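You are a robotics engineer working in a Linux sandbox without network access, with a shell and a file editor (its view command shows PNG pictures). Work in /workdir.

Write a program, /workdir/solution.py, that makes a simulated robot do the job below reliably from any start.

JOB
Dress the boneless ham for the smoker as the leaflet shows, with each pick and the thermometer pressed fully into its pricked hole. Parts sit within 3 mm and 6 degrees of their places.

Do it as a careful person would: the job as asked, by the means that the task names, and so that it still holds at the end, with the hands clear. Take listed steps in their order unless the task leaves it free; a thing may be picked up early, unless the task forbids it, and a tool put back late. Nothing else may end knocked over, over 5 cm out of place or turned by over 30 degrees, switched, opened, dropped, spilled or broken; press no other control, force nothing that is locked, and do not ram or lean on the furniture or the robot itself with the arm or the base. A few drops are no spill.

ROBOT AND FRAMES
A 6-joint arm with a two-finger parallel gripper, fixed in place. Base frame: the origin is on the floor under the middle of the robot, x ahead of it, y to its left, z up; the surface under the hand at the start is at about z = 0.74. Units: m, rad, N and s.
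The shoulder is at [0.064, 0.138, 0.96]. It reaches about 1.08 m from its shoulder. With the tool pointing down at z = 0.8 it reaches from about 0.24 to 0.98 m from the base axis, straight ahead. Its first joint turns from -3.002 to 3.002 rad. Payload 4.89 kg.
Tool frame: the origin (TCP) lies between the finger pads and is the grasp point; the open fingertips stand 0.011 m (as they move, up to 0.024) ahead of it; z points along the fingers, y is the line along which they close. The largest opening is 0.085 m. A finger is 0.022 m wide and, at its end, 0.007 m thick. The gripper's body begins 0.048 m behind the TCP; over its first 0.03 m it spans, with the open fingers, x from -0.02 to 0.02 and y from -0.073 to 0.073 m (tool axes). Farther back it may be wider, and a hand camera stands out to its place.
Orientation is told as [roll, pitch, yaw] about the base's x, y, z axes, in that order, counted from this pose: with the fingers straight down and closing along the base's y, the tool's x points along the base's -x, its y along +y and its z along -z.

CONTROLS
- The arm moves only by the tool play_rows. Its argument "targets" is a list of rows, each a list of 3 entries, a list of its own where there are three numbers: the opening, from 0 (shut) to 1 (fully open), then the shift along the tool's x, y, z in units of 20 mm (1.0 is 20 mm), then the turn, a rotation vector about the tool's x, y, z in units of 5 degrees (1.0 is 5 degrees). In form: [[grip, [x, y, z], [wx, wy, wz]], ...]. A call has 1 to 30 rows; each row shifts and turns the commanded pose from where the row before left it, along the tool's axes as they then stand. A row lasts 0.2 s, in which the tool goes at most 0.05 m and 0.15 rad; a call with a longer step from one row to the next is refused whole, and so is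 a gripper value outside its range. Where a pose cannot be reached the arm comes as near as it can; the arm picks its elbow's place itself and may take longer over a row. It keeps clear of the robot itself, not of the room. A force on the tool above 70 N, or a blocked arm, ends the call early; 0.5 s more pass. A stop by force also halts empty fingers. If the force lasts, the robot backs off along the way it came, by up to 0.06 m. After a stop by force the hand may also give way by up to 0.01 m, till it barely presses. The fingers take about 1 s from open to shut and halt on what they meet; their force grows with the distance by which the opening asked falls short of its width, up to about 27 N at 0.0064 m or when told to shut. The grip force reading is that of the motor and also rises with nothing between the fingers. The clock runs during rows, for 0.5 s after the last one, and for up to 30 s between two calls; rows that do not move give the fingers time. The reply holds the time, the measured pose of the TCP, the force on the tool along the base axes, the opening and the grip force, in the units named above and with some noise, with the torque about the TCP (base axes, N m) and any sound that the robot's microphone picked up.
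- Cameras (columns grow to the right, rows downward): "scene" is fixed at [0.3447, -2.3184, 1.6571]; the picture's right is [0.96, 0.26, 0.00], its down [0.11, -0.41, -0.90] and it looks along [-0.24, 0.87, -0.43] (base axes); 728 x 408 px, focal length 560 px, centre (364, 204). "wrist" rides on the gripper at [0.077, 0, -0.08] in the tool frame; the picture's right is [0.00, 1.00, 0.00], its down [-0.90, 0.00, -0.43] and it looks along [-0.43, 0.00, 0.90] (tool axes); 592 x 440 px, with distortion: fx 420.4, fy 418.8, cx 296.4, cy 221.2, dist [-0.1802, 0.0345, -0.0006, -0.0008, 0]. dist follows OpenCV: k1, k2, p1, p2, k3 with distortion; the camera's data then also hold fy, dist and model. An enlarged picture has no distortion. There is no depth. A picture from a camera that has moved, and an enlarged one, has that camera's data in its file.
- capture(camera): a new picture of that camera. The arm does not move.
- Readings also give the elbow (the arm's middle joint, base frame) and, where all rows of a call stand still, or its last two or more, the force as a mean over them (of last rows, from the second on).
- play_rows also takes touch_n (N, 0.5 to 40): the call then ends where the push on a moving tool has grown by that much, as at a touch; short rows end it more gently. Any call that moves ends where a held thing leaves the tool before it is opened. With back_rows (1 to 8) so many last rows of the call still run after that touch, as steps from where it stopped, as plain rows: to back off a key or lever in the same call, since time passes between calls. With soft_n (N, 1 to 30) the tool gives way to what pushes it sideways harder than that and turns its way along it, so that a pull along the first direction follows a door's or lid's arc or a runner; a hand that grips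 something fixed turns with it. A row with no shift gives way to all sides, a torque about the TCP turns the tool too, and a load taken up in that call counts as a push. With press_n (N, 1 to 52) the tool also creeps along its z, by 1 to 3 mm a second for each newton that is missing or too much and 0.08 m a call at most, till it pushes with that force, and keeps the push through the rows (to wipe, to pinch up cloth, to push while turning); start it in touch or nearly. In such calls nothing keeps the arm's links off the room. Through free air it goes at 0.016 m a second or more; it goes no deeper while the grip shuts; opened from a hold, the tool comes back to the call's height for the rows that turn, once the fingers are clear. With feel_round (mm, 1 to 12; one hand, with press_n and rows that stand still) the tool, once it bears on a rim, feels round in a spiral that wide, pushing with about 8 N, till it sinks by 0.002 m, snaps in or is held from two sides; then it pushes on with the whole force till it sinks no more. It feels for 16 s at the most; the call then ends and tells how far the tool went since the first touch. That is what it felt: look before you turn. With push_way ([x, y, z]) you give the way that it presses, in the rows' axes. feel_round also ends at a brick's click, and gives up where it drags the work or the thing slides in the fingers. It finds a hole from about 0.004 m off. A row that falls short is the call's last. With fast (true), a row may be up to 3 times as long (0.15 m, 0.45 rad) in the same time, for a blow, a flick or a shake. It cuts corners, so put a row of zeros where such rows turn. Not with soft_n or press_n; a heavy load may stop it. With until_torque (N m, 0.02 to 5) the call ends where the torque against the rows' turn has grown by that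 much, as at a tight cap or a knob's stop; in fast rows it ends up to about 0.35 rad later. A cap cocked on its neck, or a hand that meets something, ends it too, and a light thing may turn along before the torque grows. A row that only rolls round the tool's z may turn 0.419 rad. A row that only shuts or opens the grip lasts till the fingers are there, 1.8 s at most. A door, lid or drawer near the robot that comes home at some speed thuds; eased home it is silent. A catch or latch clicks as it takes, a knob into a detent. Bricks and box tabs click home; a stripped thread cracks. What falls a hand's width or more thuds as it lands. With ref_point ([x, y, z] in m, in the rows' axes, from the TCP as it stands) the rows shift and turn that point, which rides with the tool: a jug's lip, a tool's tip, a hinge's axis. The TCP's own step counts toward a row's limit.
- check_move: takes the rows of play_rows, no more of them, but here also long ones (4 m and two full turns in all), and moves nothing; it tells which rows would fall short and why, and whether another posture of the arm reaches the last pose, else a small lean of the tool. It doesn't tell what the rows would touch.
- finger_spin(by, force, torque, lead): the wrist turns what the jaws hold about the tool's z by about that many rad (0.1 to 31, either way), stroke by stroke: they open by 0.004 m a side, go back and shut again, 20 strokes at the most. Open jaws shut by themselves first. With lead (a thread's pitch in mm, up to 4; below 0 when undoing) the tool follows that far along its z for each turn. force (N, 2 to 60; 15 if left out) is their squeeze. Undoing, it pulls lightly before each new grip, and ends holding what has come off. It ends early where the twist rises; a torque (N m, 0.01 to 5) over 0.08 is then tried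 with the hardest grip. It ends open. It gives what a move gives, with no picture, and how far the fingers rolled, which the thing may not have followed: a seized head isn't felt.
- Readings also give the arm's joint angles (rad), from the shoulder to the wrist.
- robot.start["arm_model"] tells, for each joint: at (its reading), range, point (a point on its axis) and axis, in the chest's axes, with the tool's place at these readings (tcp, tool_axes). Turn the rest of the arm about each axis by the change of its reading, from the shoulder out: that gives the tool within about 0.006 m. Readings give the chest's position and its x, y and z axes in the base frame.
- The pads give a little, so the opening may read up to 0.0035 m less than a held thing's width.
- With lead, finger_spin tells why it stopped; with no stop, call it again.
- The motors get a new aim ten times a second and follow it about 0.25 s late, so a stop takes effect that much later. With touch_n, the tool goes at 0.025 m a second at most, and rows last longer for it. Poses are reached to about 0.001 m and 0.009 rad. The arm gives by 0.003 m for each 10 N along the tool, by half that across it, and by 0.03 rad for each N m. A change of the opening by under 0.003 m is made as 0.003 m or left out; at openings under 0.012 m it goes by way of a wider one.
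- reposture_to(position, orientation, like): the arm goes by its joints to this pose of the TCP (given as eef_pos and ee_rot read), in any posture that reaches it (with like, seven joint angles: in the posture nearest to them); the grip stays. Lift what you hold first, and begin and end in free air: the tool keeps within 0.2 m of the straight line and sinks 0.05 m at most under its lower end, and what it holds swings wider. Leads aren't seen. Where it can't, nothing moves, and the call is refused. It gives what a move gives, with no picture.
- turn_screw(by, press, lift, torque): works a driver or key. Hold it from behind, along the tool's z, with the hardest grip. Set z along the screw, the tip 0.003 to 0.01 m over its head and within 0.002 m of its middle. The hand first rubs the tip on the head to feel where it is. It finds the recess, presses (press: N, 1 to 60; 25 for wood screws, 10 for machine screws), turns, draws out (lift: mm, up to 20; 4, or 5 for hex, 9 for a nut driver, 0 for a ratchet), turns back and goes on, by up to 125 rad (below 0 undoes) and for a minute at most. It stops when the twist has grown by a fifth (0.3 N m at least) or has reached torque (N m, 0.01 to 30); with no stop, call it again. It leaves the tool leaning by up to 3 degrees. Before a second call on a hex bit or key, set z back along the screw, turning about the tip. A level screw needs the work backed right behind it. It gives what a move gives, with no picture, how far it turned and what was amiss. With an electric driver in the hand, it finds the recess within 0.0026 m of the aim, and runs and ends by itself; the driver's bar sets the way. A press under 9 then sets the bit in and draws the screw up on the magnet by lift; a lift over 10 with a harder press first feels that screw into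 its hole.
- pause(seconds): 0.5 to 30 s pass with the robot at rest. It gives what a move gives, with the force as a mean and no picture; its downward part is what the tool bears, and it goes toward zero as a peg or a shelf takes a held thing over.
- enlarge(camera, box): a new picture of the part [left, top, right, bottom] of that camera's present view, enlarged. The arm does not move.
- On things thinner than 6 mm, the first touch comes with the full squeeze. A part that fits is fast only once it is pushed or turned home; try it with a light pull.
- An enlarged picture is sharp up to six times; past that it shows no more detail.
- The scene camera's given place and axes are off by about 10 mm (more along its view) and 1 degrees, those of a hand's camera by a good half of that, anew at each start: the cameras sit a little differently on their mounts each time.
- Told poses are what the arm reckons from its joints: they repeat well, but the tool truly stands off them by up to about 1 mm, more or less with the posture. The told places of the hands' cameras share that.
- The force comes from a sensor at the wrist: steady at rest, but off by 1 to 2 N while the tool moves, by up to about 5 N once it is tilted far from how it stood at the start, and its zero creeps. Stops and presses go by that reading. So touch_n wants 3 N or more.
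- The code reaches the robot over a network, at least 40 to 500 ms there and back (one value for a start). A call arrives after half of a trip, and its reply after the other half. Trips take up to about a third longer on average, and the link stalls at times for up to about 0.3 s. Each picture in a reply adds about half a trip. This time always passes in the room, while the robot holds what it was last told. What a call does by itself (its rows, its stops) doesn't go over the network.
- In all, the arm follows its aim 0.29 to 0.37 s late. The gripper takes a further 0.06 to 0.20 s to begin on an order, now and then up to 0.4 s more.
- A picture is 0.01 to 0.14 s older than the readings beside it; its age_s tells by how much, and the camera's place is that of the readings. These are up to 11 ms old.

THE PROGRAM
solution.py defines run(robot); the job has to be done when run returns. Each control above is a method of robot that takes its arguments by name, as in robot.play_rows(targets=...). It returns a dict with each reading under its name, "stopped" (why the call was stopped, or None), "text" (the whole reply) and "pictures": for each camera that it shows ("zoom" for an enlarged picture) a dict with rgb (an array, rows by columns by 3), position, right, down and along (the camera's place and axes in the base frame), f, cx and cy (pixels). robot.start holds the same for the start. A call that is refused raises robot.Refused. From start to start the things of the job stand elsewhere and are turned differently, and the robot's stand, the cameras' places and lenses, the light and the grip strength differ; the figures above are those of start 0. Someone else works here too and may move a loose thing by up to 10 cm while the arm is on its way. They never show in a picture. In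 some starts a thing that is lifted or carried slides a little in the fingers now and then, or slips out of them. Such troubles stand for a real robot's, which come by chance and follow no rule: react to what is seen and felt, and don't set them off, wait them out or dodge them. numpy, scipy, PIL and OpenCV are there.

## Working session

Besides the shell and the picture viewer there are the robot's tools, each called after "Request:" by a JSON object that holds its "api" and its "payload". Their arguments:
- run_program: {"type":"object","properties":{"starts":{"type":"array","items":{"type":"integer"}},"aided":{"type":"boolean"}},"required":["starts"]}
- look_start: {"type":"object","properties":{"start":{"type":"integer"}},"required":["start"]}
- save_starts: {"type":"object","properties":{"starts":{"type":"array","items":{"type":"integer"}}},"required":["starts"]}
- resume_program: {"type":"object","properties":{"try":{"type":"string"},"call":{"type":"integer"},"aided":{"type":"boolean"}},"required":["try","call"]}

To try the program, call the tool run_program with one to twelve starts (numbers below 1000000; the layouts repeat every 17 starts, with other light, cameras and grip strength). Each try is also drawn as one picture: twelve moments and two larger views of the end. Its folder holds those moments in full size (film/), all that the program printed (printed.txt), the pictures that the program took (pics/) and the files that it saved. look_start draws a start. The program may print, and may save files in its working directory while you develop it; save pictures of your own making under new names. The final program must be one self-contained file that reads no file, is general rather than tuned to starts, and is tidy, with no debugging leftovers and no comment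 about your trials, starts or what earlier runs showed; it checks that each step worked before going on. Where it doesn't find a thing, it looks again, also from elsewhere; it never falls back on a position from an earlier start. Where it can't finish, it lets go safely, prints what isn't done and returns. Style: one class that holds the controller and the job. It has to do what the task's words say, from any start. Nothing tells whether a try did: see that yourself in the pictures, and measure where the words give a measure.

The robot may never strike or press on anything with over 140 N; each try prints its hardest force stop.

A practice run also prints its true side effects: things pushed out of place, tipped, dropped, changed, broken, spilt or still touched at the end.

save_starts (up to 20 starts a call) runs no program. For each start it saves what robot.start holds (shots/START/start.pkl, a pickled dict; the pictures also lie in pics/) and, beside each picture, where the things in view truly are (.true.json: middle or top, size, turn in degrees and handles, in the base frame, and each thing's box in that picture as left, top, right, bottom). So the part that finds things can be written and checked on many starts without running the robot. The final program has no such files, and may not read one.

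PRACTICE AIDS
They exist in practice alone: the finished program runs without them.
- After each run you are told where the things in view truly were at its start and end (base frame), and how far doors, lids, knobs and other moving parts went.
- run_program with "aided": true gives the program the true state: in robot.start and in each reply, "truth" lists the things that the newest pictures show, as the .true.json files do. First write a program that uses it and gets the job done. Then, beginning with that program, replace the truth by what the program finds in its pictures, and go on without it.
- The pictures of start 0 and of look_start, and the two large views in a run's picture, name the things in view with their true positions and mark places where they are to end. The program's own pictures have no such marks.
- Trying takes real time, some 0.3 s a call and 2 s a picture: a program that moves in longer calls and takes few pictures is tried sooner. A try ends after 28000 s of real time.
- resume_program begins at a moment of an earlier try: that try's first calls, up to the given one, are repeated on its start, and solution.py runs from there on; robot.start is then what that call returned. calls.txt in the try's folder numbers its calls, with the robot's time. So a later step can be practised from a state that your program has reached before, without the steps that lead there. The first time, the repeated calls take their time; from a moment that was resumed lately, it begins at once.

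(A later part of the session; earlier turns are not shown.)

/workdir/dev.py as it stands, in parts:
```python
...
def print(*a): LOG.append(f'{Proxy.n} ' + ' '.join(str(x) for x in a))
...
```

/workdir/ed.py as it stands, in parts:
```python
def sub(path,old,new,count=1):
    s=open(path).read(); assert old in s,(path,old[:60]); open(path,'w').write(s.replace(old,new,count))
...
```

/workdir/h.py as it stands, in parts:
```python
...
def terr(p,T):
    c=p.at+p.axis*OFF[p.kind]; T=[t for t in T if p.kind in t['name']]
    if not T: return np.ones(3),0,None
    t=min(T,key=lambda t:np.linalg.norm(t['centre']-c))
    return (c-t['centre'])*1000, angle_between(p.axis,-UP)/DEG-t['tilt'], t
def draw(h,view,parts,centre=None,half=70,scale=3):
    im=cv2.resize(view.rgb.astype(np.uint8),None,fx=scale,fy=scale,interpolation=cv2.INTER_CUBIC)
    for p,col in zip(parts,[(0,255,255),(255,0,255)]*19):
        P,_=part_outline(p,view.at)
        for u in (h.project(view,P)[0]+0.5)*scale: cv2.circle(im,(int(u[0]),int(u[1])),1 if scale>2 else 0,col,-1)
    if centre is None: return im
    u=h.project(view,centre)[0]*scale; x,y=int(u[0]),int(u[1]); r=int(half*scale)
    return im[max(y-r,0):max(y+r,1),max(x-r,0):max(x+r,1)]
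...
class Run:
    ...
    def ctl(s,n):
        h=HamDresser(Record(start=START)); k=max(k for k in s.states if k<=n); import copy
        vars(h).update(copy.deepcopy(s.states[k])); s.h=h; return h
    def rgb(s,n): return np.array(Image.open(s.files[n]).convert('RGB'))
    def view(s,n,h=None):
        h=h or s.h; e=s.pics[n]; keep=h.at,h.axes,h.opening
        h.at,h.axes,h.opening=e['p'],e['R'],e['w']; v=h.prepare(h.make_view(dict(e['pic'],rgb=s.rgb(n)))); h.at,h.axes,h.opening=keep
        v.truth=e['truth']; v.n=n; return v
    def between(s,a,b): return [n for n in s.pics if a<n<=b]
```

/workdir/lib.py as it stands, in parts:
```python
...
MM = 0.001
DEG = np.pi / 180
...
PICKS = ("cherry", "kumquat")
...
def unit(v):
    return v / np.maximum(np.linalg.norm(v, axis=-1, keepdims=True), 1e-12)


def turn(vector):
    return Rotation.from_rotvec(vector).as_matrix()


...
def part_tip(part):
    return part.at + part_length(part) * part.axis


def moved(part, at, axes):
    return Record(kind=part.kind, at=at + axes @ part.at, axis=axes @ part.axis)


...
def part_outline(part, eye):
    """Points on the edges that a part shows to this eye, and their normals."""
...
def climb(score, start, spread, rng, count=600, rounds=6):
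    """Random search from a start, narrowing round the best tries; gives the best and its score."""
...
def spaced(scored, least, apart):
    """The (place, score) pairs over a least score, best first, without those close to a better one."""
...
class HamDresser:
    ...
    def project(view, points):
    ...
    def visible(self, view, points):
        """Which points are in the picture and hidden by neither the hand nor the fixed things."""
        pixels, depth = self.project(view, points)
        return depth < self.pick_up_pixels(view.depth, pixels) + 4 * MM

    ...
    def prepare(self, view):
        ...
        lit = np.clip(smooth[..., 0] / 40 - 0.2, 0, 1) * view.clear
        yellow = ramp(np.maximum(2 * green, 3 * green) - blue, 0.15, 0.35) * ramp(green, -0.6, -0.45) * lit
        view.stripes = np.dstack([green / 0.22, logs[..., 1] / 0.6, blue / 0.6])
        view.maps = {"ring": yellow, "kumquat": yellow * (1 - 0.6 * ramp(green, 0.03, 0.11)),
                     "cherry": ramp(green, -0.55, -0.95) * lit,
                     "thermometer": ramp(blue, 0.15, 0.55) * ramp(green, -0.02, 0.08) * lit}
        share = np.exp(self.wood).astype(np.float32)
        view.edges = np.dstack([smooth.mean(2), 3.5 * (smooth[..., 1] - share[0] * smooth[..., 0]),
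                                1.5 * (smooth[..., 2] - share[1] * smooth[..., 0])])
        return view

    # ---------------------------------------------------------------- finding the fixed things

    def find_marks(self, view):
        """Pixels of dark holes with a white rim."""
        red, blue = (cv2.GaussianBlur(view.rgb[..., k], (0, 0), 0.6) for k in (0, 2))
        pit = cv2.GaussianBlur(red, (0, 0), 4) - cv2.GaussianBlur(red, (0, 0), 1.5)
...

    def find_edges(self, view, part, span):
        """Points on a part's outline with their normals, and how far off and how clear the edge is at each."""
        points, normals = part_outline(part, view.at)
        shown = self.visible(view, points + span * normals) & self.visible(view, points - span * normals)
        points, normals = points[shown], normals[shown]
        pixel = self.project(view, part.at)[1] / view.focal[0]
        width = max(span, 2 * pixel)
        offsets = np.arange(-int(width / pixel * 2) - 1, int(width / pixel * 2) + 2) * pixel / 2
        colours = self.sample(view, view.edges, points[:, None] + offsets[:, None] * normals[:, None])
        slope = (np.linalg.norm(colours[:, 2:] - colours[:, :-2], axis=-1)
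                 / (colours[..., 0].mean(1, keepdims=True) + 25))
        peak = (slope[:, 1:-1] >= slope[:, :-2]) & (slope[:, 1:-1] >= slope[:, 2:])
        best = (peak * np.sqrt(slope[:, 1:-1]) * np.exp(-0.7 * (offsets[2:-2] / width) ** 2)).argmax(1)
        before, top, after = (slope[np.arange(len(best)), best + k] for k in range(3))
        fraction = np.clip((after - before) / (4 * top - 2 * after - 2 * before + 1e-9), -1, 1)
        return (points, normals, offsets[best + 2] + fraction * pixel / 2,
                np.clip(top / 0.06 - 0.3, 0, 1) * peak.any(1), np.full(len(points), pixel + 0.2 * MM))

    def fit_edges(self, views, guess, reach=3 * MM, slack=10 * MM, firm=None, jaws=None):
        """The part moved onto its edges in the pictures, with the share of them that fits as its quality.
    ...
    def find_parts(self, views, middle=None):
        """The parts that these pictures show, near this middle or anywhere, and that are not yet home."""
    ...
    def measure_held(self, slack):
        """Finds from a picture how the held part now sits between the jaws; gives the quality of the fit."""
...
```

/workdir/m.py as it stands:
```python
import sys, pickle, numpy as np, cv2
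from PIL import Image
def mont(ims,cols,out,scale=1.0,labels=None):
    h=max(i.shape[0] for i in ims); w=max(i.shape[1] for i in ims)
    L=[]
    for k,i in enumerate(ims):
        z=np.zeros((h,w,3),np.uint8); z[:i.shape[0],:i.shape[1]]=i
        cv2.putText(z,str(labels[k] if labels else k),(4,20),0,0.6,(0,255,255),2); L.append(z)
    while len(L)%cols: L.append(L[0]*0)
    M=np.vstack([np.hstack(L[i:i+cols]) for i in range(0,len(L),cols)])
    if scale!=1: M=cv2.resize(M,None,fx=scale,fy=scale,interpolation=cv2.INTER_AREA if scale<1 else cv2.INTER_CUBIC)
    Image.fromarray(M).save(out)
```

View /workdir/tmp/a.png

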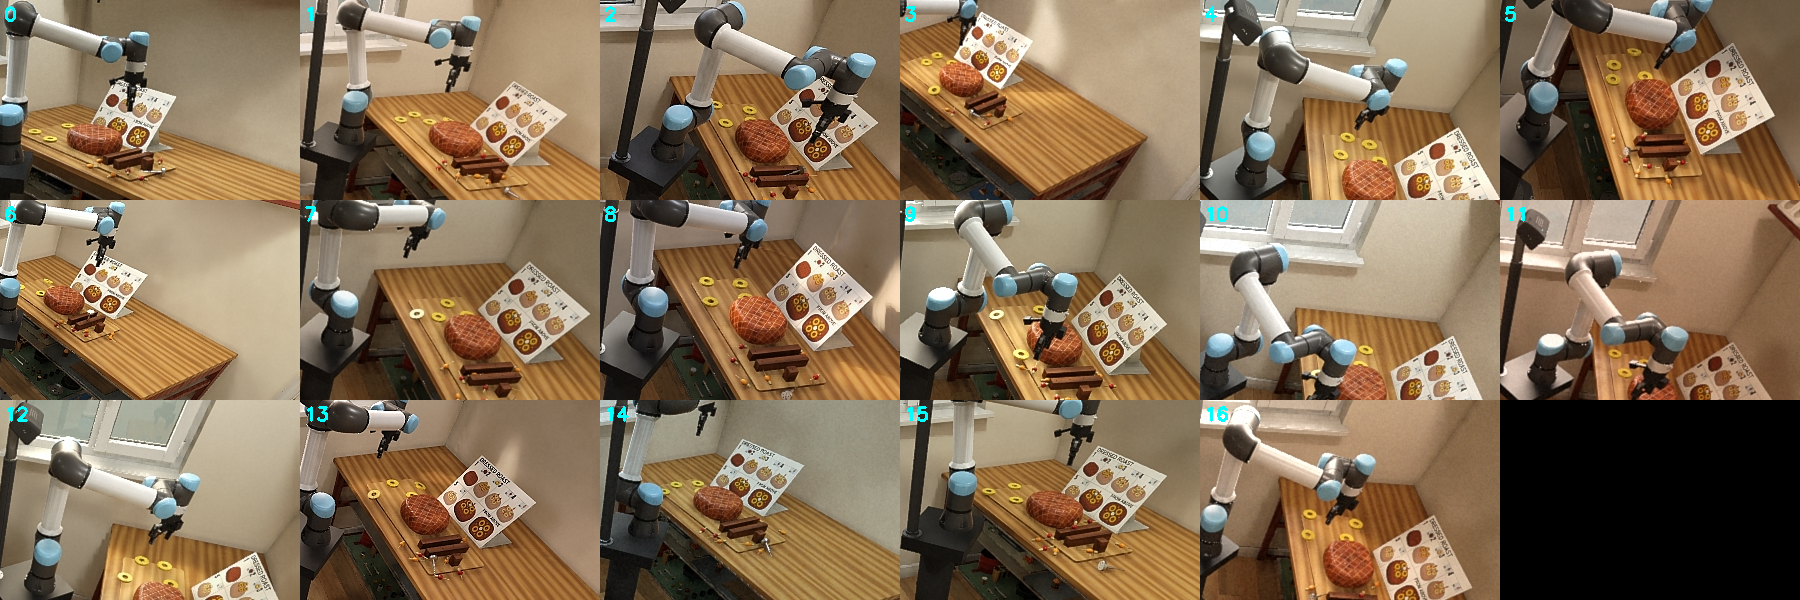

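```bash
cd /workdir && export OMP_NUM_THREADS=1 && cat > t18.py <<'E'
from h import *
ims=[];lab=[]
for name,ns in (('014_start11',[45]),('014_start8',[43,113,142,144]),('014_start5',[45,74,103,148])):
    r=Run(name)
    for n in ns:
        h=r.ctl(n-1); v=r.view(n); part=moved(h.held,v.tool_at,v.tool_axes)
        h.picture=lambda: v
        q=h.measure_held(3*MM); p2=moved(h.held,v.tool_at,v.tool_axes)
        im=draw(h,v,[p2],scale=2)[260:880,400:800]; ims.append(im); lab.append(f'{name[9:]}:{n}')
mont(ims,5,'tmp/a.png',labels=lab,scale=0.9)
E
python t18.py
```

```text
(no output)
```

View /workdir/tmp/a.png

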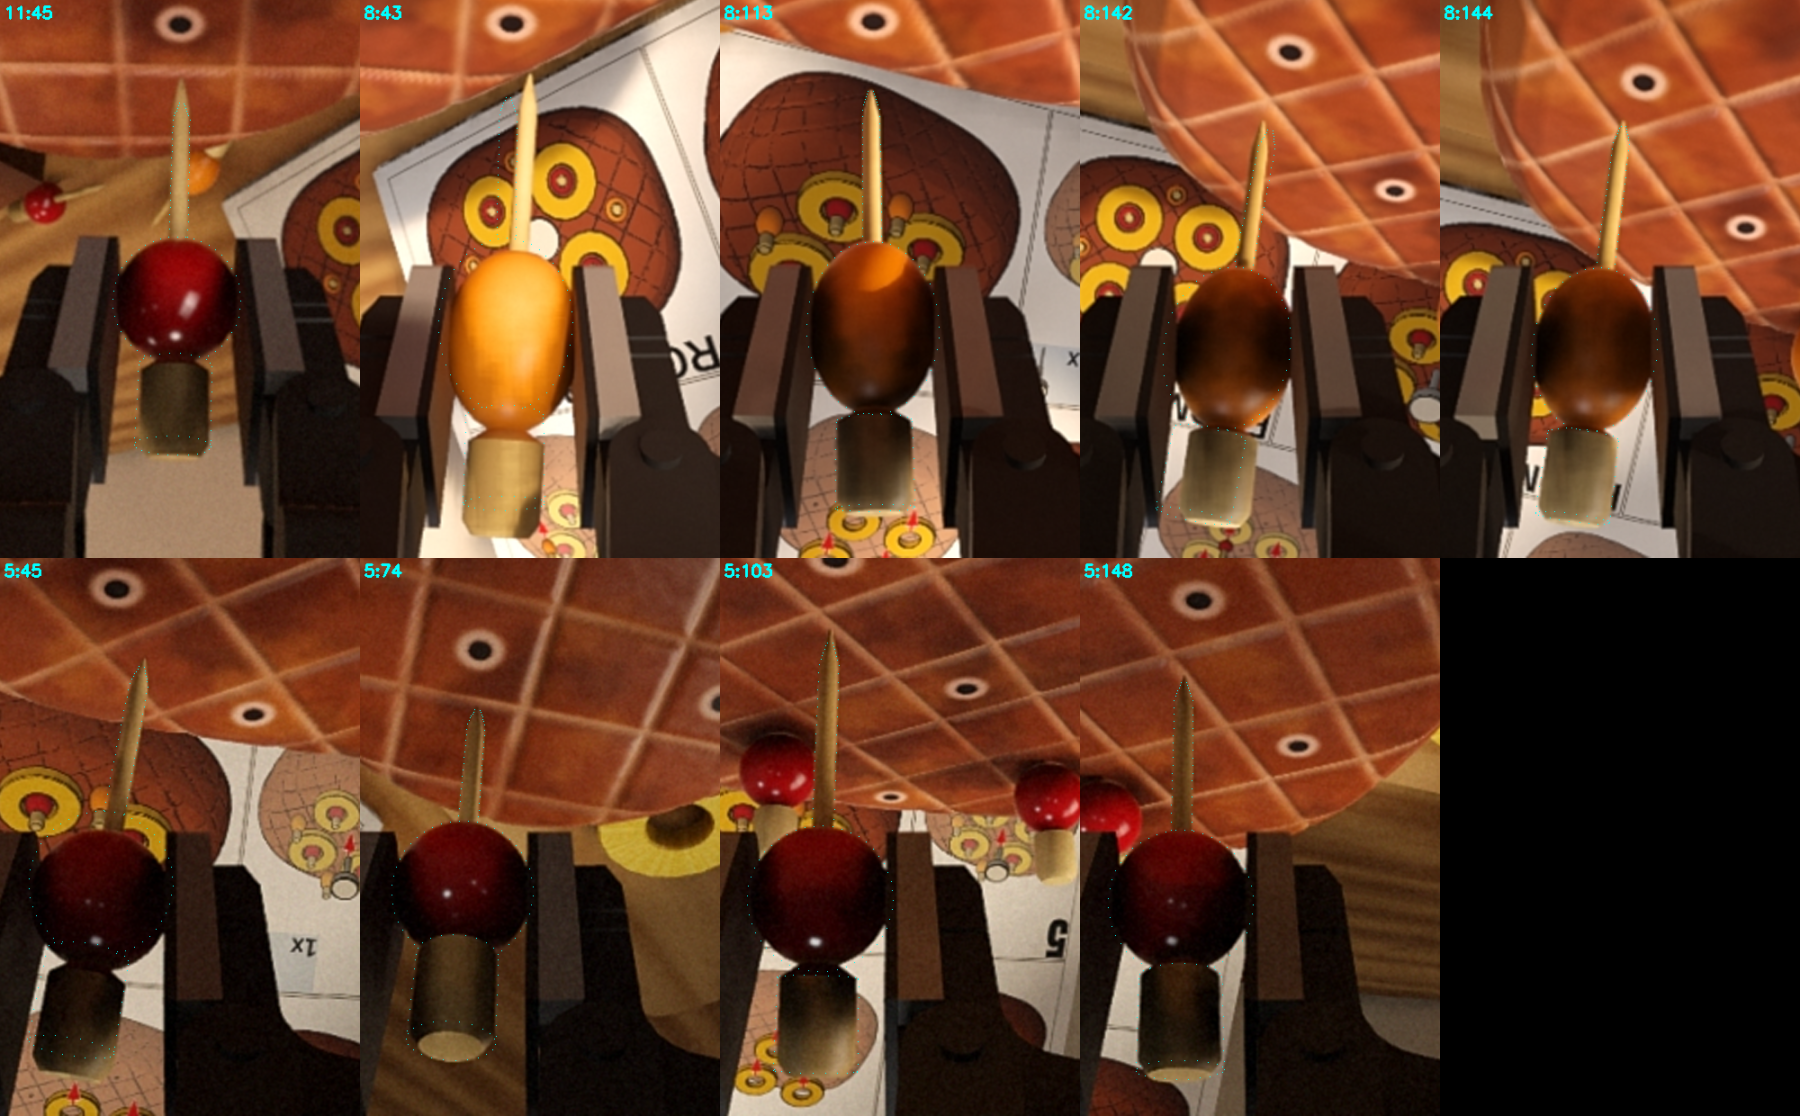

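```bash
cd /workdir && export OMP_NUM_THREADS=1 && cat > t18.py <<'E'
from h import *
def draw(h,view,parts,centre=None,half=70,scale=3):
    im=cv2.resize(view.rgb.astype(np.uint8),None,fx=scale,fy=scale,interpolation=cv2.INTER_CUBIC)
    for p,col in zip(parts,[(0,255,255),(255,0,255)]*19):
        P,_=part_outline(p,view.at)
        for u in (h.project(view,P)[0]+0.5)*scale: cv2.circle(im,(int(u[0]),int(u[1])),1,col,-1)
    u=h.project(view,centre)[0]*scale; x,y=int(u[0]),int(u[1]); r=int(half*scale)
    return im[max(y-r,0):max(y+r,1),max(x-r,0):max(x+r,1)]
ims=[];lab=[]
for name,ns in (('014_start2',[38,137]),('014_start6',[77])):
    r=Run(name)
    for n in ns:
        h=r.ctl(n-6); V=[r.view(k) for k in r.between(n-6,n)]
        t=[t for t in V[0].truth if 'thermo' in t['name']][0]; print(t)
        old=[p for p in h.loose if p.kind=='thermometer'][0]
        f=[p for p in h.find_parts(V,old.at) if p.kind=='thermometer'][0]; print(terr(f,V[0].truth)[:2],f.quality,f.merit)
        for v in V: ims.append(draw(h,v,[f],np.array(t['centre']),95,3)); lab.append(f'{name[9:]}:{v.n}')
mont(ims,3,'tmp/a.png',labels=lab,scale=0.9)
E
python t18.py
```

```text
{'name': 'meat thermometer', 'centre': [0.554, 0.251, 0.799], 'size': [0.042, 0.042, 0.106], 'yaw': -32.0, 'tilt': 83, 'foot_top_z': [0.769, 0.83]}
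(array([-1.2, -0.3,  3. ]), -3.9765485192647105) 0.40781643986701965 1.195246393330512
{'name': 'meat thermometer', 'centre': [0.358, 0.394, 0.845], 'size': [0.042, 0.042, 0.106], 'yaw': -47.0, 'tilt': 0, 'foot_top_z': [0.792, 0.898]}
(array([ 0.8, -0.2, 12.7]), 1.4198609575701828) 0.4565736651420593 0.9109085243139694
{'name': 'meat thermometer', 'centre': [0.394, 0.359, 0.845], 'size': [0.042, 0.042, 0.106], 'yaw': 133.0, 'tilt': 1, 'foot_top_z': [0.792, 0.898]}
(array([ -0.9,  -1.9, -10.2]), 0.31979849469700494) 0.5408018827438354 1.0713079778338548
```

View /workdir/tmp/a.png

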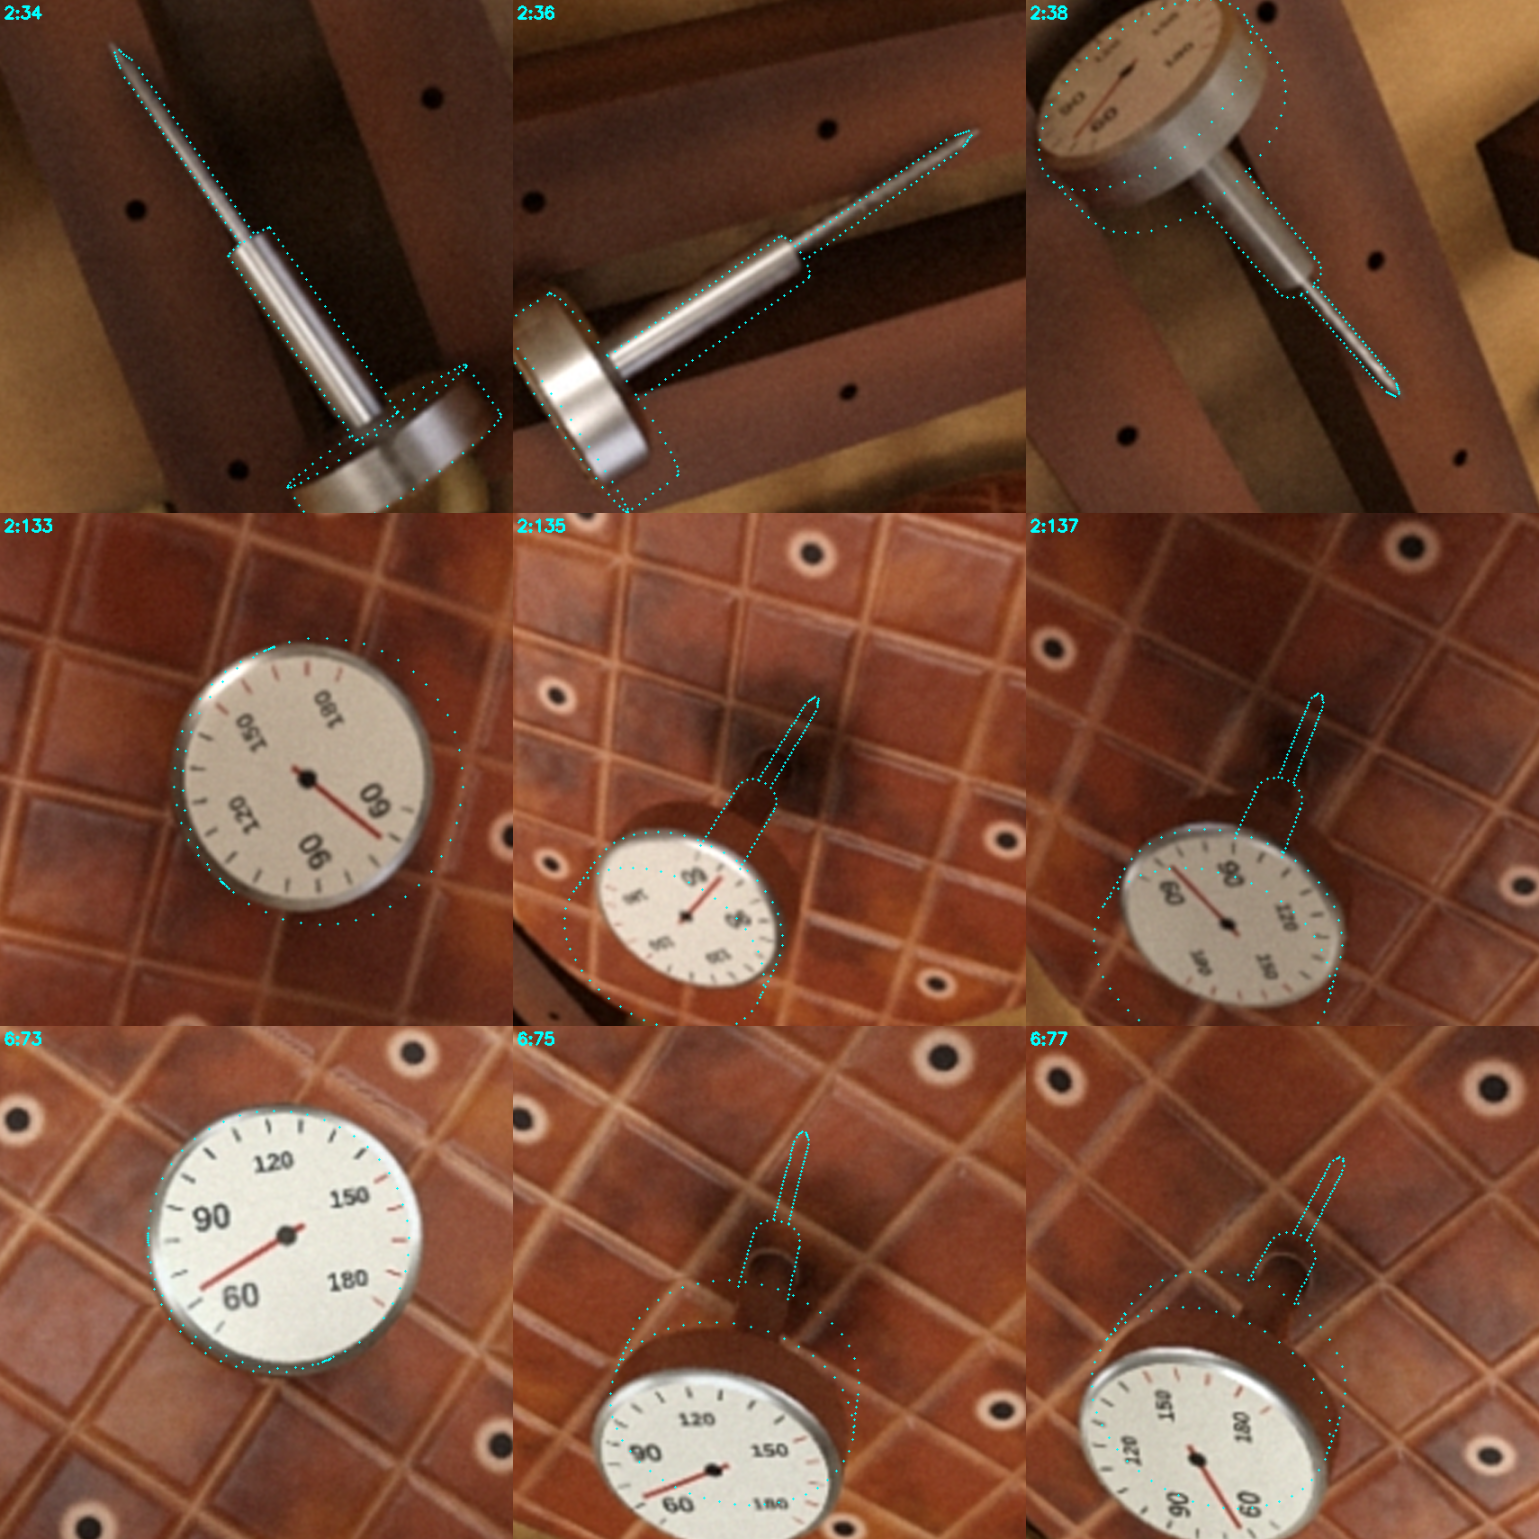

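```bash
cd /workdir && export OMP_NUM_THREADS=1 && cat ed.py && python - <<'E'
from ed import *
sub(S,"""                                1.5 * (smooth[..., 2] - share[1] * smooth[..., 0])])
        return view
""","""                                1.5 * (smooth[..., 2] - share[1] * smooth[..., 0])])
        dx, dy = (cv2.Sobel(view.edges, cv2.CV_32F, k, 1 - k) / 8 for k in (1, 0))
        xx, yy, xy = (dx * dx).sum(2), (dy * dy).sum(2), (dx * dy).sum(2)
        slope = np.sqrt(xx + yy) + 1e-3
        grain = np.dstack([xx - yy, 2 * xy]) / (slope * (slope + 0.08 * (view.edges[..., 0] + 25)))[..., None]
        view.grain = [cv2.GaussianBlur(grain, (0, 0), 2.2), grain]
        return view
""")
sub(P,"""    def find_edges(self, view, part, span):""","""    def edge_scorer(self, views, part, freedom):
        \"\"\"A function that tells how well the part's outline follows edges after small moves.

        Each row of the freedom is a shift and a turn; a move says how much of each is taken.
        \"\"\"
        outlines = []
        for view in views:
            points, normals = part_outline(part, view.at)
            shown = self.visible(view, points)
            points, normals = points[shown], normals[shown]
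            motions = freedom[:, None, :3] + np.cross(freedom[:, None, 3:], points - part.at)
            pixels = self.project(view, points)[0]
            rates = (self.project(view, points + 0.01 * motions)[0] - pixels) / 0.01
            x, y = unit(self.project(view, points + MM * normals)[0] - pixels).T
            outlines.append([a.astype(np.float32) for a in (pixels.ravel(), rates.reshape(len(freedom), -1),
                                                            np.c_[x * x - y * y, 2 * x * y].ravel())])
        count = sum(len(pixels) for pixels, _, _ in outlines) / 2 + 30

        def score(moves, sharp=1):
            total = np.zeros(len(moves))
            for view, (pixels, rates, facing) in zip(views, outlines):
                if len(pixels):
                    spots = (pixels + moves.astype(np.float32) @ rates).reshape(len(moves), -1, 2)
                    total += cv2.remap(view.grain[sharp], spots, None, cv2.INTER_LINEAR).reshape(len(moves), -1) @ facing
            return total / count

        return score

    def search_edges(self, views, guess, freedom):
        \"\"\"The poses within this freedom of a guess in which the part's outline follows edges best.\"\"\"
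        def shifted(part, move):
            step = move @ freedom
            return Record(kind=part.kind, at=part.at + step[:3], axis=turn(step[3:]) @ part.axis)

        score, ones = self.edge_scorer(views, guess, freedom), np.ones(len(freedom))
        moves = self.rng.standard_normal((4000, len(freedom)))
        for spread in (0.3, 0.2, 0.12):
            best = moves[np.argsort(-score(moves, 0))[:60]]
            moves = np.vstack([best, np.repeat(best, 30, 0) + spread * self.rng.standard_normal((1800, len(freedom)))])
        found = []
        for move, _ in spaced(zip(moves, score(moves, 0)), -1, 0.4)[:4]:
            part = shifted(guess, move)
            again = self.edge_scorer(views, part, freedom)
            move, match = climb(again, 0 * ones, 0.15 * ones, self.rng, 300, 5)
            found.append(shifted(part, move))
            found[-1].match = match
        return max(found, key=lambda part: part.match)

    def find_edges(self, view, part, span):""")
E
cat > t19.py <<'E'
from h import *
def draw(h,view,parts,scale=2):
    im=cv2.resize(view.rgb.astype(np.uint8),None,fx=scale,fy=scale,interpolation=cv2.INTER_CUBIC)
    for p,col in zip(parts,[(0,255,255),(255,0,255)]*19):
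        P,_=part_outline(p,view.at)
        for u in (h.project(view,P)[0]+0.5)*scale: cv2.circle(im,(int(u[0]),int(u[1])),1,col,-1)
    return im
ims=[];lab=[]
for name,ns in (('014_start11',[45]),('014_start8',[43,113,142,144]),('014_start5',[45,74,103,148]),('014_start2',[70]),('014_start6',[40,85])):
    r=Run(name)
    for n in ns:
        h=r.ctl(n-1); v=r.view(n); part=moved(h.held,v.tool_at,v.tool_axes)
        ahead,jaws,way=v.tool_axes.T; sight=unit(part.at-v.at); z=np.zeros(3)
        k=8 if part.kind in PICKS else 3
        F=np.array([np.r_[np.cross(sight,jaws)*3*MM,z],np.r_[jaws*0.7*MM,z],np.r_[z,jaws*k*DEG],np.r_[z,np.cross(jaws,part.axis)*k*0.6*DEG]])
        for rep in range(3):
            t=time.time(); p=h.search_edges([v],part,F); t=time.time()-t
            f=h.fit_edges([v],p,MM,2*MM,sight,jaws); g=h.fit_edges([v],p,MM,2*MM,None,jaws)
            print(name,n,f'{t:.2f}s m {p.match:.2f}',*[f'| {terr(x,v.truth)[0]} {terr(x,v.truth)[1]:.1f} tip {(part_tip(x)-part_tip(part))@v.tool_axes*1000}' for x in (p,f,g)],f'q {f.quality:.2f} {g.quality:.2f}')
        ims.append(draw(h,v,[f])[260:880,420:780]); lab.append(f'{name[9:]}:{n}')
mont(ims,6,'tmp/a.png',labels=lab,scale=0.85)
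E
python t19.py
```

```text
def sub(path,old,new,count=1):
    s=open(path).read(); assert old in s,(path,old[:60]); open(path,'w').write(s.replace(old,new,count))
def between(path,a,b,new):
    s=open(path).read(); i=s.index(a); j=s.index(b,i) if b else len(s); open(path,'w').write(s[:i]+new+s[j:])
H,M,S,P,L,N,J,D='src/00_head.py','src/10_move.py','src/20_see.py','src/25_parts.py','src/30_look.py','src/40_plan.py','src/50_job.py','dev.py'
014_start11 45 0.04s m 0.43 | [ 0.1  0.1 -0.6] 2.0 tip [ 6.   0.5 -4.9] | [ 0.4  0.1 -0.4] 0.7 tip [ 5.1  0.4 -4.4] | [ 0.9  0.1 -0.6] 0.9 tip [ 4.9  0.4 -4. ] q 0.81 0.83
014_start11 45 0.03s m 0.43 | [ 0.1  0.1 -0.6] 2.0 tip [ 6.1  0.5 -5. ] | [ 0.4  0.1 -0.4] 0.6 tip [ 5.   0.4 -4.4] | [ 0.9  0.1 -0.6] 0.9 tip [ 4.9  0.4 -4.1] q 0.81 0.83
014_start11 45 0.04s m 0.43 | [ 0.1  0.1 -0.6] 1.6 tip [ 5.9  0.4 -4.7] | [ 0.4  0.1 -0.4] 0.6 tip [ 5.   0.4 -4.4] | [ 0.9  0.1 -0.7] 0.8 tip [ 4.8  0.5 -3.9] q 0.81 0.81
014_start8 43 0.05s m 0.43 | [ 2.5  1.1 -0.8] 1.3 tip [ 5.7  3.5 -7. ] | [ 2.4  1.  -0.5] 2.5 tip [ 6.2  3.4 -7.9] | [0.5 0.8 0. ] 1.6 tip [ 7.1  3.6 -8.9] q 0.72 0.78
014_start8 43 0.05s m 0.42 | [ 2.   1.1 -1. ] 3.6 tip [ 7.4  3.5 -8.2] | [ 2.2  1.  -1.1] 2.2 tip [ 6.5  3.6 -7.3] | [ 2.5  1.1 -1.3] 2.3 tip [ 6.4  3.5 -7.1] q 0.70 0.72
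014_start8 43 0.05s m 0.43 | [ 2.   1.1 -0.8] 4.1 tip [ 7.5  3.6 -8.7] | [ 2.2  1.  -0.5] 3.4 tip [ 6.9  3.5 -8.5] | [ 0.9  0.8 -0.1] 2.5 tip [ 7.4  3.6 -9.1] q 0.75 0.78
014_start8 113 0.03s m 0.45 | [-0.5 -0.6  0.7] 1.2 tip [ 2.  -0.2 -1.7] | [-0.4 -0.4  0.7] 0.4 tip [ 1.2 -0.3 -1.2] | [-0.   0.4  0.4] 1.1 tip [ 1.1 -0.4 -0.8] q 0.87 0.91
014_start8 113 0.03s m 0.45 | [-0.5 -0.6  0.9] 1.4 tip [ 2.  -0.2 -1.9] | [-0.4 -0.4  0.7] 0.5 tip [ 1.2 -0.3 -1.3] | [-0.   0.4  0.4] 1.1 tip [ 1.1 -0.4 -0.8] q 0.89 0.90
014_start8 113 0.03s m 0.45 | [-0.5 -0.6  0.8] 1.5 tip [ 2.1 -0.2 -1.9] | [-0.4 -0.5  0.7] 0.6 tip [ 1.3 -0.3 -1.3] | [0.  0.4 0.4] 1.1 tip [ 1.  -0.3 -0.7] q 0.89 0.90
014_start8 142 0.03s m 0.43 | [-0.8 -0.6  1.6] 0.4 tip [ 1.1 -2.1 -1.2] | [-0.8 -0.4  1.4] 0.2 tip [ 0.4 -2.2 -0.5] | [-1.3 -1.   1.7] 0.0 tip [ 0.5 -2.2 -0.9] q 0.82 0.82
014_start8 142 0.03s m 0.43 | [-0.8 -0.5  1.6] 0.2 tip [ 0.9 -2.1 -1. ] | [-0.8 -0.4  1.5] 0.2 tip [ 0.4 -2.2 -0.5] | [-1.3 -1.   1.7] 0.1 tip [ 0.6 -2.2 -0.9] q 0.81 0.83
014_start8 142 0.03s m 0.43 | [-0.9 -0.6  1.6] 0.4 tip [ 1.1 -2.1 -1.2] | [-0.8 -0.4  1.4] 0.2 tip [ 0.5 -2.2 -0.6] | [-1.3 -1.   1.7] 0.1 tip [ 0.6 -2.2 -1. ] q 0.82 0.84
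014_start8 144 0.03s m 0.42 | [-1.  -0.1  1.5] -0.5 tip [ 6.  -1.4 -4.1] | [-1.  -0.2  1.3] -0.5 tip [ 6.3 -1.4 -3.9] | [-0.4  0.5  0.8] 0.1 tip [ 6.  -1.4 -3.3] q 0.81 0.86
014_start8 144 0.03s m 0.41 | [-1.  -0.1  1.5] -0.2 tip [ 6.2 -1.5 -4.2] | [-1.  -0.2  1.3] -0.5 tip [ 6.3 -1.4 -3.9] | [-0.4  0.4  0.8] 0.1 tip [ 6.  -1.4 -3.3] q 0.80 0.87
014_start8 144 0.03s m 0.42 | [-1.  -0.1  1.5] -0.2 tip [ 6.2 -1.5 -4.2] | [-1.  -0.3  1.3] -0.4 tip [ 6.3 -1.3 -3.9] | [-0.4  0.4  0.8] 0.1 tip [ 6.1 -1.4 -3.3] q 0.80 0.87
014_start5 45 0.04s m 0.39 | [ 0.1  0.1 -0.2] 0.5 tip [ 2.6  5.9 -2.3] | [ 0.2  0.2 -0. ] 0.5 tip [ 2.2  6.  -2.2] | [0.1 0.2 0. ] 0.4 tip [ 2.2  6.  -2.2] q 0.81 0.81
014_start5 45 0.03s m 0.39 | [ 0.1  0.1 -0.1] 0.6 tip [ 2.7  5.9 -2.4] | [ 0.1  0.2 -0. ] 0.4 tip [ 2.2  6.  -2.2] | [0.1 0.1 0. ] 0.4 tip [ 2.3  6.  -2.3] q 0.82 0.81
014_start5 45 0.04s m 0.39 | [ 0.1  0.1 -0.1] 0.5 tip [ 2.6  5.8 -2.3] | [ 0.2  0.2 -0. ] 0.4 tip [ 2.2  6.  -2.2] | [0.1 0.1 0. ] 0.4 tip [ 2.2  6.  -2.3] q 0.84 0.81
014_start5 74 0.03s m 0.43 | [0.6 0.1 0.1] 0.7 tip [ 0.2 -0.1 -0.3] | [0.8 0.  0. ] 0.9 tip [ 0.5 -0.1 -0.3] | [ 0.7  0.3 -0.2] 1.0 tip [ 0.4 -0.1 -0. ] q 0.90 0.91
014_start5 74 0.03s m 0.43 | [0.6 0.1 0.1] 0.6 tip [ 0.2 -0.1 -0.3] | [0.8 0.  0. ] 0.8 tip [ 0.5 -0.1 -0.3] | [ 0.7  0.3 -0.2] 1.0 tip [ 0.4 -0.1 -0. ] q 0.91 0.89
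014_start5 74 0.03s m 0.43 | [0.7 0.1 0.1] 0.6 tip [ 0.2 -0.2 -0.3] | [0.8 0.  0. ] 0.9 tip [ 0.5 -0.1 -0.3] | [ 0.7  0.4 -0.3] 1.0 tip [ 0.3 -0.1  0. ] q 0.90 0.89
014_start5 103 0.03s m 0.35 | [-0.  -0.2  1.1] 0.6 tip [ 3.3  0.2 -2.8] | [ 0.1 -0.4  1.1] 1.1 tip [ 3.7  0.2 -3.1] | [0.6 0.2 0.8] 2.0 tip [ 3.6  0.2 -2.8] q 0.81 0.83
014_start5 103 0.03s m 0.36 | [ 0.  -0.1  1. ] -0.0 tip [ 3.   0.1 -2.4] | [ 0.2 -0.4  1.1] 0.9 tip [ 3.5  0.2 -3. ] | [ 0.1 -0.5  1.2] 0.7 tip [ 3.6  0.2 -3.1] q 0.79 0.80
014_start5 103 0.03s m 0.35 | [-0.  -0.2  1.1] 0.6 tip [ 3.4  0.1 -2.8] | [ 0.1 -0.5  1.2] 1.2 tip [ 3.7  0.2 -3.2] | [0.5 0.  0.9] 1.8 tip [ 3.7  0.2 -2.9] q 0.79 0.84
014_start5 148 0.03s m 0.39 | [ 0.7 -0.1  0.6] -1.0 tip [-1.6 -1.9  0.3] | [0.7 0.  0.4] 0.2 tip [-2.5 -2.1  0.9] | [ 0.6 -0.2  0.5] 0.3 tip [-2.5 -2.   0.7] q 0.88 0.88
014_start5 148 0.03s m 0.40 | [ 0.6 -0.1  0.6] -1.0 tip [-1.6 -1.9  0.2] | [0.7 0.  0.4] 0.2 tip [-2.5 -2.   0.9] | [ 0.6 -0.2  0.6] 0.3 tip [-2.4 -2.   0.6] q 0.88 0.85
014_start5 148 0.03s m 0.40 | [0.8 0.1 0.6] 0.4 tip [-2.9 -2.   0.9] | [0.8 0.1 0.4] 0.5 tip [-2.8 -2.1  1. ] | [ 0.6 -0.3  0.6] 0.5 tip [-2.5 -2.   0.7] q 0.88 0.86
014_start2 70 0.05s m 0.37 | [-0.4 -0.6  0.6] -1.9 tip [ 0.3 -2.1 -0.6] | [-0.9 -1.3  0.5] -0.8 tip [ 1.9 -2.5 -1.4] | [-0.3 -0.5  0.2] -0.9 tip [ 1.1 -2.4 -0.6] q 0.84 0.87
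014_start2 70 0.05s m 0.37 | [-0.3 -0.6  0.6] -1.9 tip [ 0.3 -2.1 -0.6] | [-0.9 -1.4  0.5] -0.8 tip [ 1.9 -2.5 -1.4] | [-0.2 -0.5  0.2] -0.9 tip [ 1.  -2.4 -0.6] q 0.82 0.86
014_start2 70 0.05s m 0.37 | [-0.4 -0.7  0.8] -1.7 tip [ 0.4 -2.2 -0.8] | [-0.9 -1.3  0.5] -0.9 tip [ 1.8 -2.5 -1.4] | [-0.3 -0.5  0.2] -0.9 tip [ 1.  -2.4 -0.6] q 0.84 0.87
014_start6 40 0.05s m 0.36 | [-2.4 -1.8  0.9] 0.7 tip [ 1.  -1.5 -3. ] | [-2.2 -1.6  0.9] 0.4 tip [ 0.5 -1.4 -2.7] | [-1.3 -1.   0.1] 0.8 tip [ 0.3 -1.4 -1.7] q 0.75 0.81
014_start6 40 0.04s m 0.38 | [-1.  -0.9 -0.2] 0.0 tip [-1.9 -1.2 -0. ] | [-1.4 -1.1 -0.2] -0.4 tip [-1.1 -1.2 -0.5] | [-0.9 -0.7 -0.4] -0.4 tip [-1.6 -1.1 -0. ] q 0.81 0.86
014_start6 40 0.05s m 0.38 | [-1.  -0.9 -0.2] 0.0 tip [-1.9 -1.2 -0.1] | [-1.4 -1.  -0.2] -0.4 tip [-1.2 -1.2 -0.5] | [-1.  -0.8 -0.3] -0.4 tip [-1.5 -1.2 -0.1] q 0.81 0.84
014_start6 85 0.05s m 0.31 | [ 1.2  0.7 -9.2] 3.0 tip [-6.7  1.9  2.7] | [ 1.4  0.7 -9.2] 3.3 tip [-7.   2.1  2.8] | [ 1.4  0.7 -9.1] 3.5 tip [-7.2  2.2  2.9] q 0.71 0.73
014_start6 85 0.08s m 0.42 | [-0.3 -0.4 -0. ] 1.3 tip [-4.8  1.7 -8.9] | [-0.3 -0.4  0. ] 1.3 tip [-4.8  1.7 -8.9] | [-1.7 -1.3  0.6] 1.1 tip [ -3.8   1.7 -10.1] q 0.78 0.81
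014_start6 85 0.06s m 0.42 | [-0.2 -0.4 -0. ] 1.3 tip [-4.8  1.8 -8.9] | [-0.4 -0.5 -0. ] 1.4 tip [-4.6  1.7 -9. ] | [-1.7 -1.3  0.6] 1.1 tip [ -3.8   1.7 -10.1] q 0.77 0.81
```

```bash
cd /workdir && cat t7.py; echo ------; cat t8.py; echo -----; cat t13.py; ls runs | tr '\n' ' '
```

```text
from h import *
for s in map(int,sys.argv[1:]):
    h,L,V=load(f'007_start{s}'); t=time.time()
    T=list({tuple(t['centre']):t for e in L[:13] for t in e['truth']}.values())
    P=h.find_parts(V[5:13]); print('start',s,len(P),'time',round(time.time()-t,1),'merits',np.array([p.merit*10 for p in P]))
    pickle.dump(P,open(f'tmp/parts{s}.pkl','wb'))
    for p in P:
        e,dt,t=terr(p,T)
        if np.linalg.norm(e)>3.5 or abs(dt)>6: print('   ',p.kind,e,round(dt),t['tilt'],round(p.quality,2),round(p.merit,2))
------
from h import *
ims=[]
for s in map(int,sys.argv[2:]):
    h,L,V=load(f'007_start{s}'); t=time.time()
    out=[]
    for i in (13,15,17):
        W=V[i:i+2]; T=list({tuple(t['centre']):t for e in L[i:i+2] for t in e['truth']}.values())
        c=h.on_level(W[0],[W[0].centre],h.table+0.02)[0]
        P=h.find_parts(W,lambda at:np.linalg.norm(at-c)<0.11)
        for p in P:
            e,dt,t=terr(p,T); 
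            if np.linalg.norm(e)>2.5 or abs(dt)>6:
                out.append(f'   {p.kind[:4]} {e} {dt:.0f} {t and t["tilt"]} q{p.quality:.2f} m{p.merit:.2f} d{np.linalg.norm(p.at-c)*1000:.0f}')
                if np.linalg.norm(e)>2.5: ims+= [draw(h,w,[p],p.at+p.axis*OFF[p.kind],90,1.5) for w in W]
            else: out.append('ok')
    print('start',s,'table',round(h.table*1000,1),'ok',out.count('ok')); print('\n'.join(o for o in out if o!='ok'))
if ims: mont(ims[:24],6,sys.argv[1])
-----
from h import *
import re
rows=[]
for name in sys.argv[1:]:
    r=Run(name); ex=[int(l.split()[0]) for l in open(f'runs/{name}/log.txt') if ' examine ' in l][:12]
    for n in ex:
        ns=[k for k in r.pics if k<=n][-3:]; h=r.ctl(ns[0]-1); h.loose=[]; W=[r.view(k) for k in ns]; T=list({tuple(t['centre']):t for v in W for t in v.truth}.values())
        c=h.on_level(W[0],[W[0].centre],h.table+0.05)[0]
        for kind,_ in STEPS:
            for at,sc in h.find_heads(W,kind)[:6]:
                if np.linalg.norm(at-c)>0.16 or any(overlaps(o,kind,at) for o in h.home.values()): continue
                p=h.fit_part(W,kind,at); e,dt,t=terr(p,T); pose=p.at[None],p.axis[None]
                sh=h.ring_score(W,*pose)[0] if kind=='ring' else h.shaft_score(W,kind,*pose)[0]
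                ok=t is not None and np.linalg.norm(e)<5 and abs(dt)<12
                rows.append((kind[:2],'T' if ok else ('near' if t is not None and np.linalg.norm(e)<25 else 'F'),p.quality,sc,sh,p.merit+0.5*sc,h.hole_under(p) is not None))
import collections
G=collections.defaultdict(list)
for r in rows: G[r[0],r[1],r[6]].append(r[2:6])
for k in sorted(G):
    a=np.array(G[k]); print(k,len(a),'q,patch,shaft,merit min',(a.min(0)*100).round(),'max',(a.max(0)*100).round())
002_start1 003_start0 004_start0 004_start2 004_start3 004_start7 005_start6 006_start0 007_start1 007_start10 007_start11 007_start13 007_start14 007_start2 007_start4 007_start5 007_start8 007_start9 008_start11 009_start11 009_start4 010_start11 010_start4 011_start1 011_start12 011_start15 011_start16 011_start4 011_start5 012_start1 012_start11 013_start1 013_start11 013_start13 013_start2 013_start4 013_start5 013_start6 013_start8 014_start11 014_start2 014_start5 014_start6 014_start8 
```

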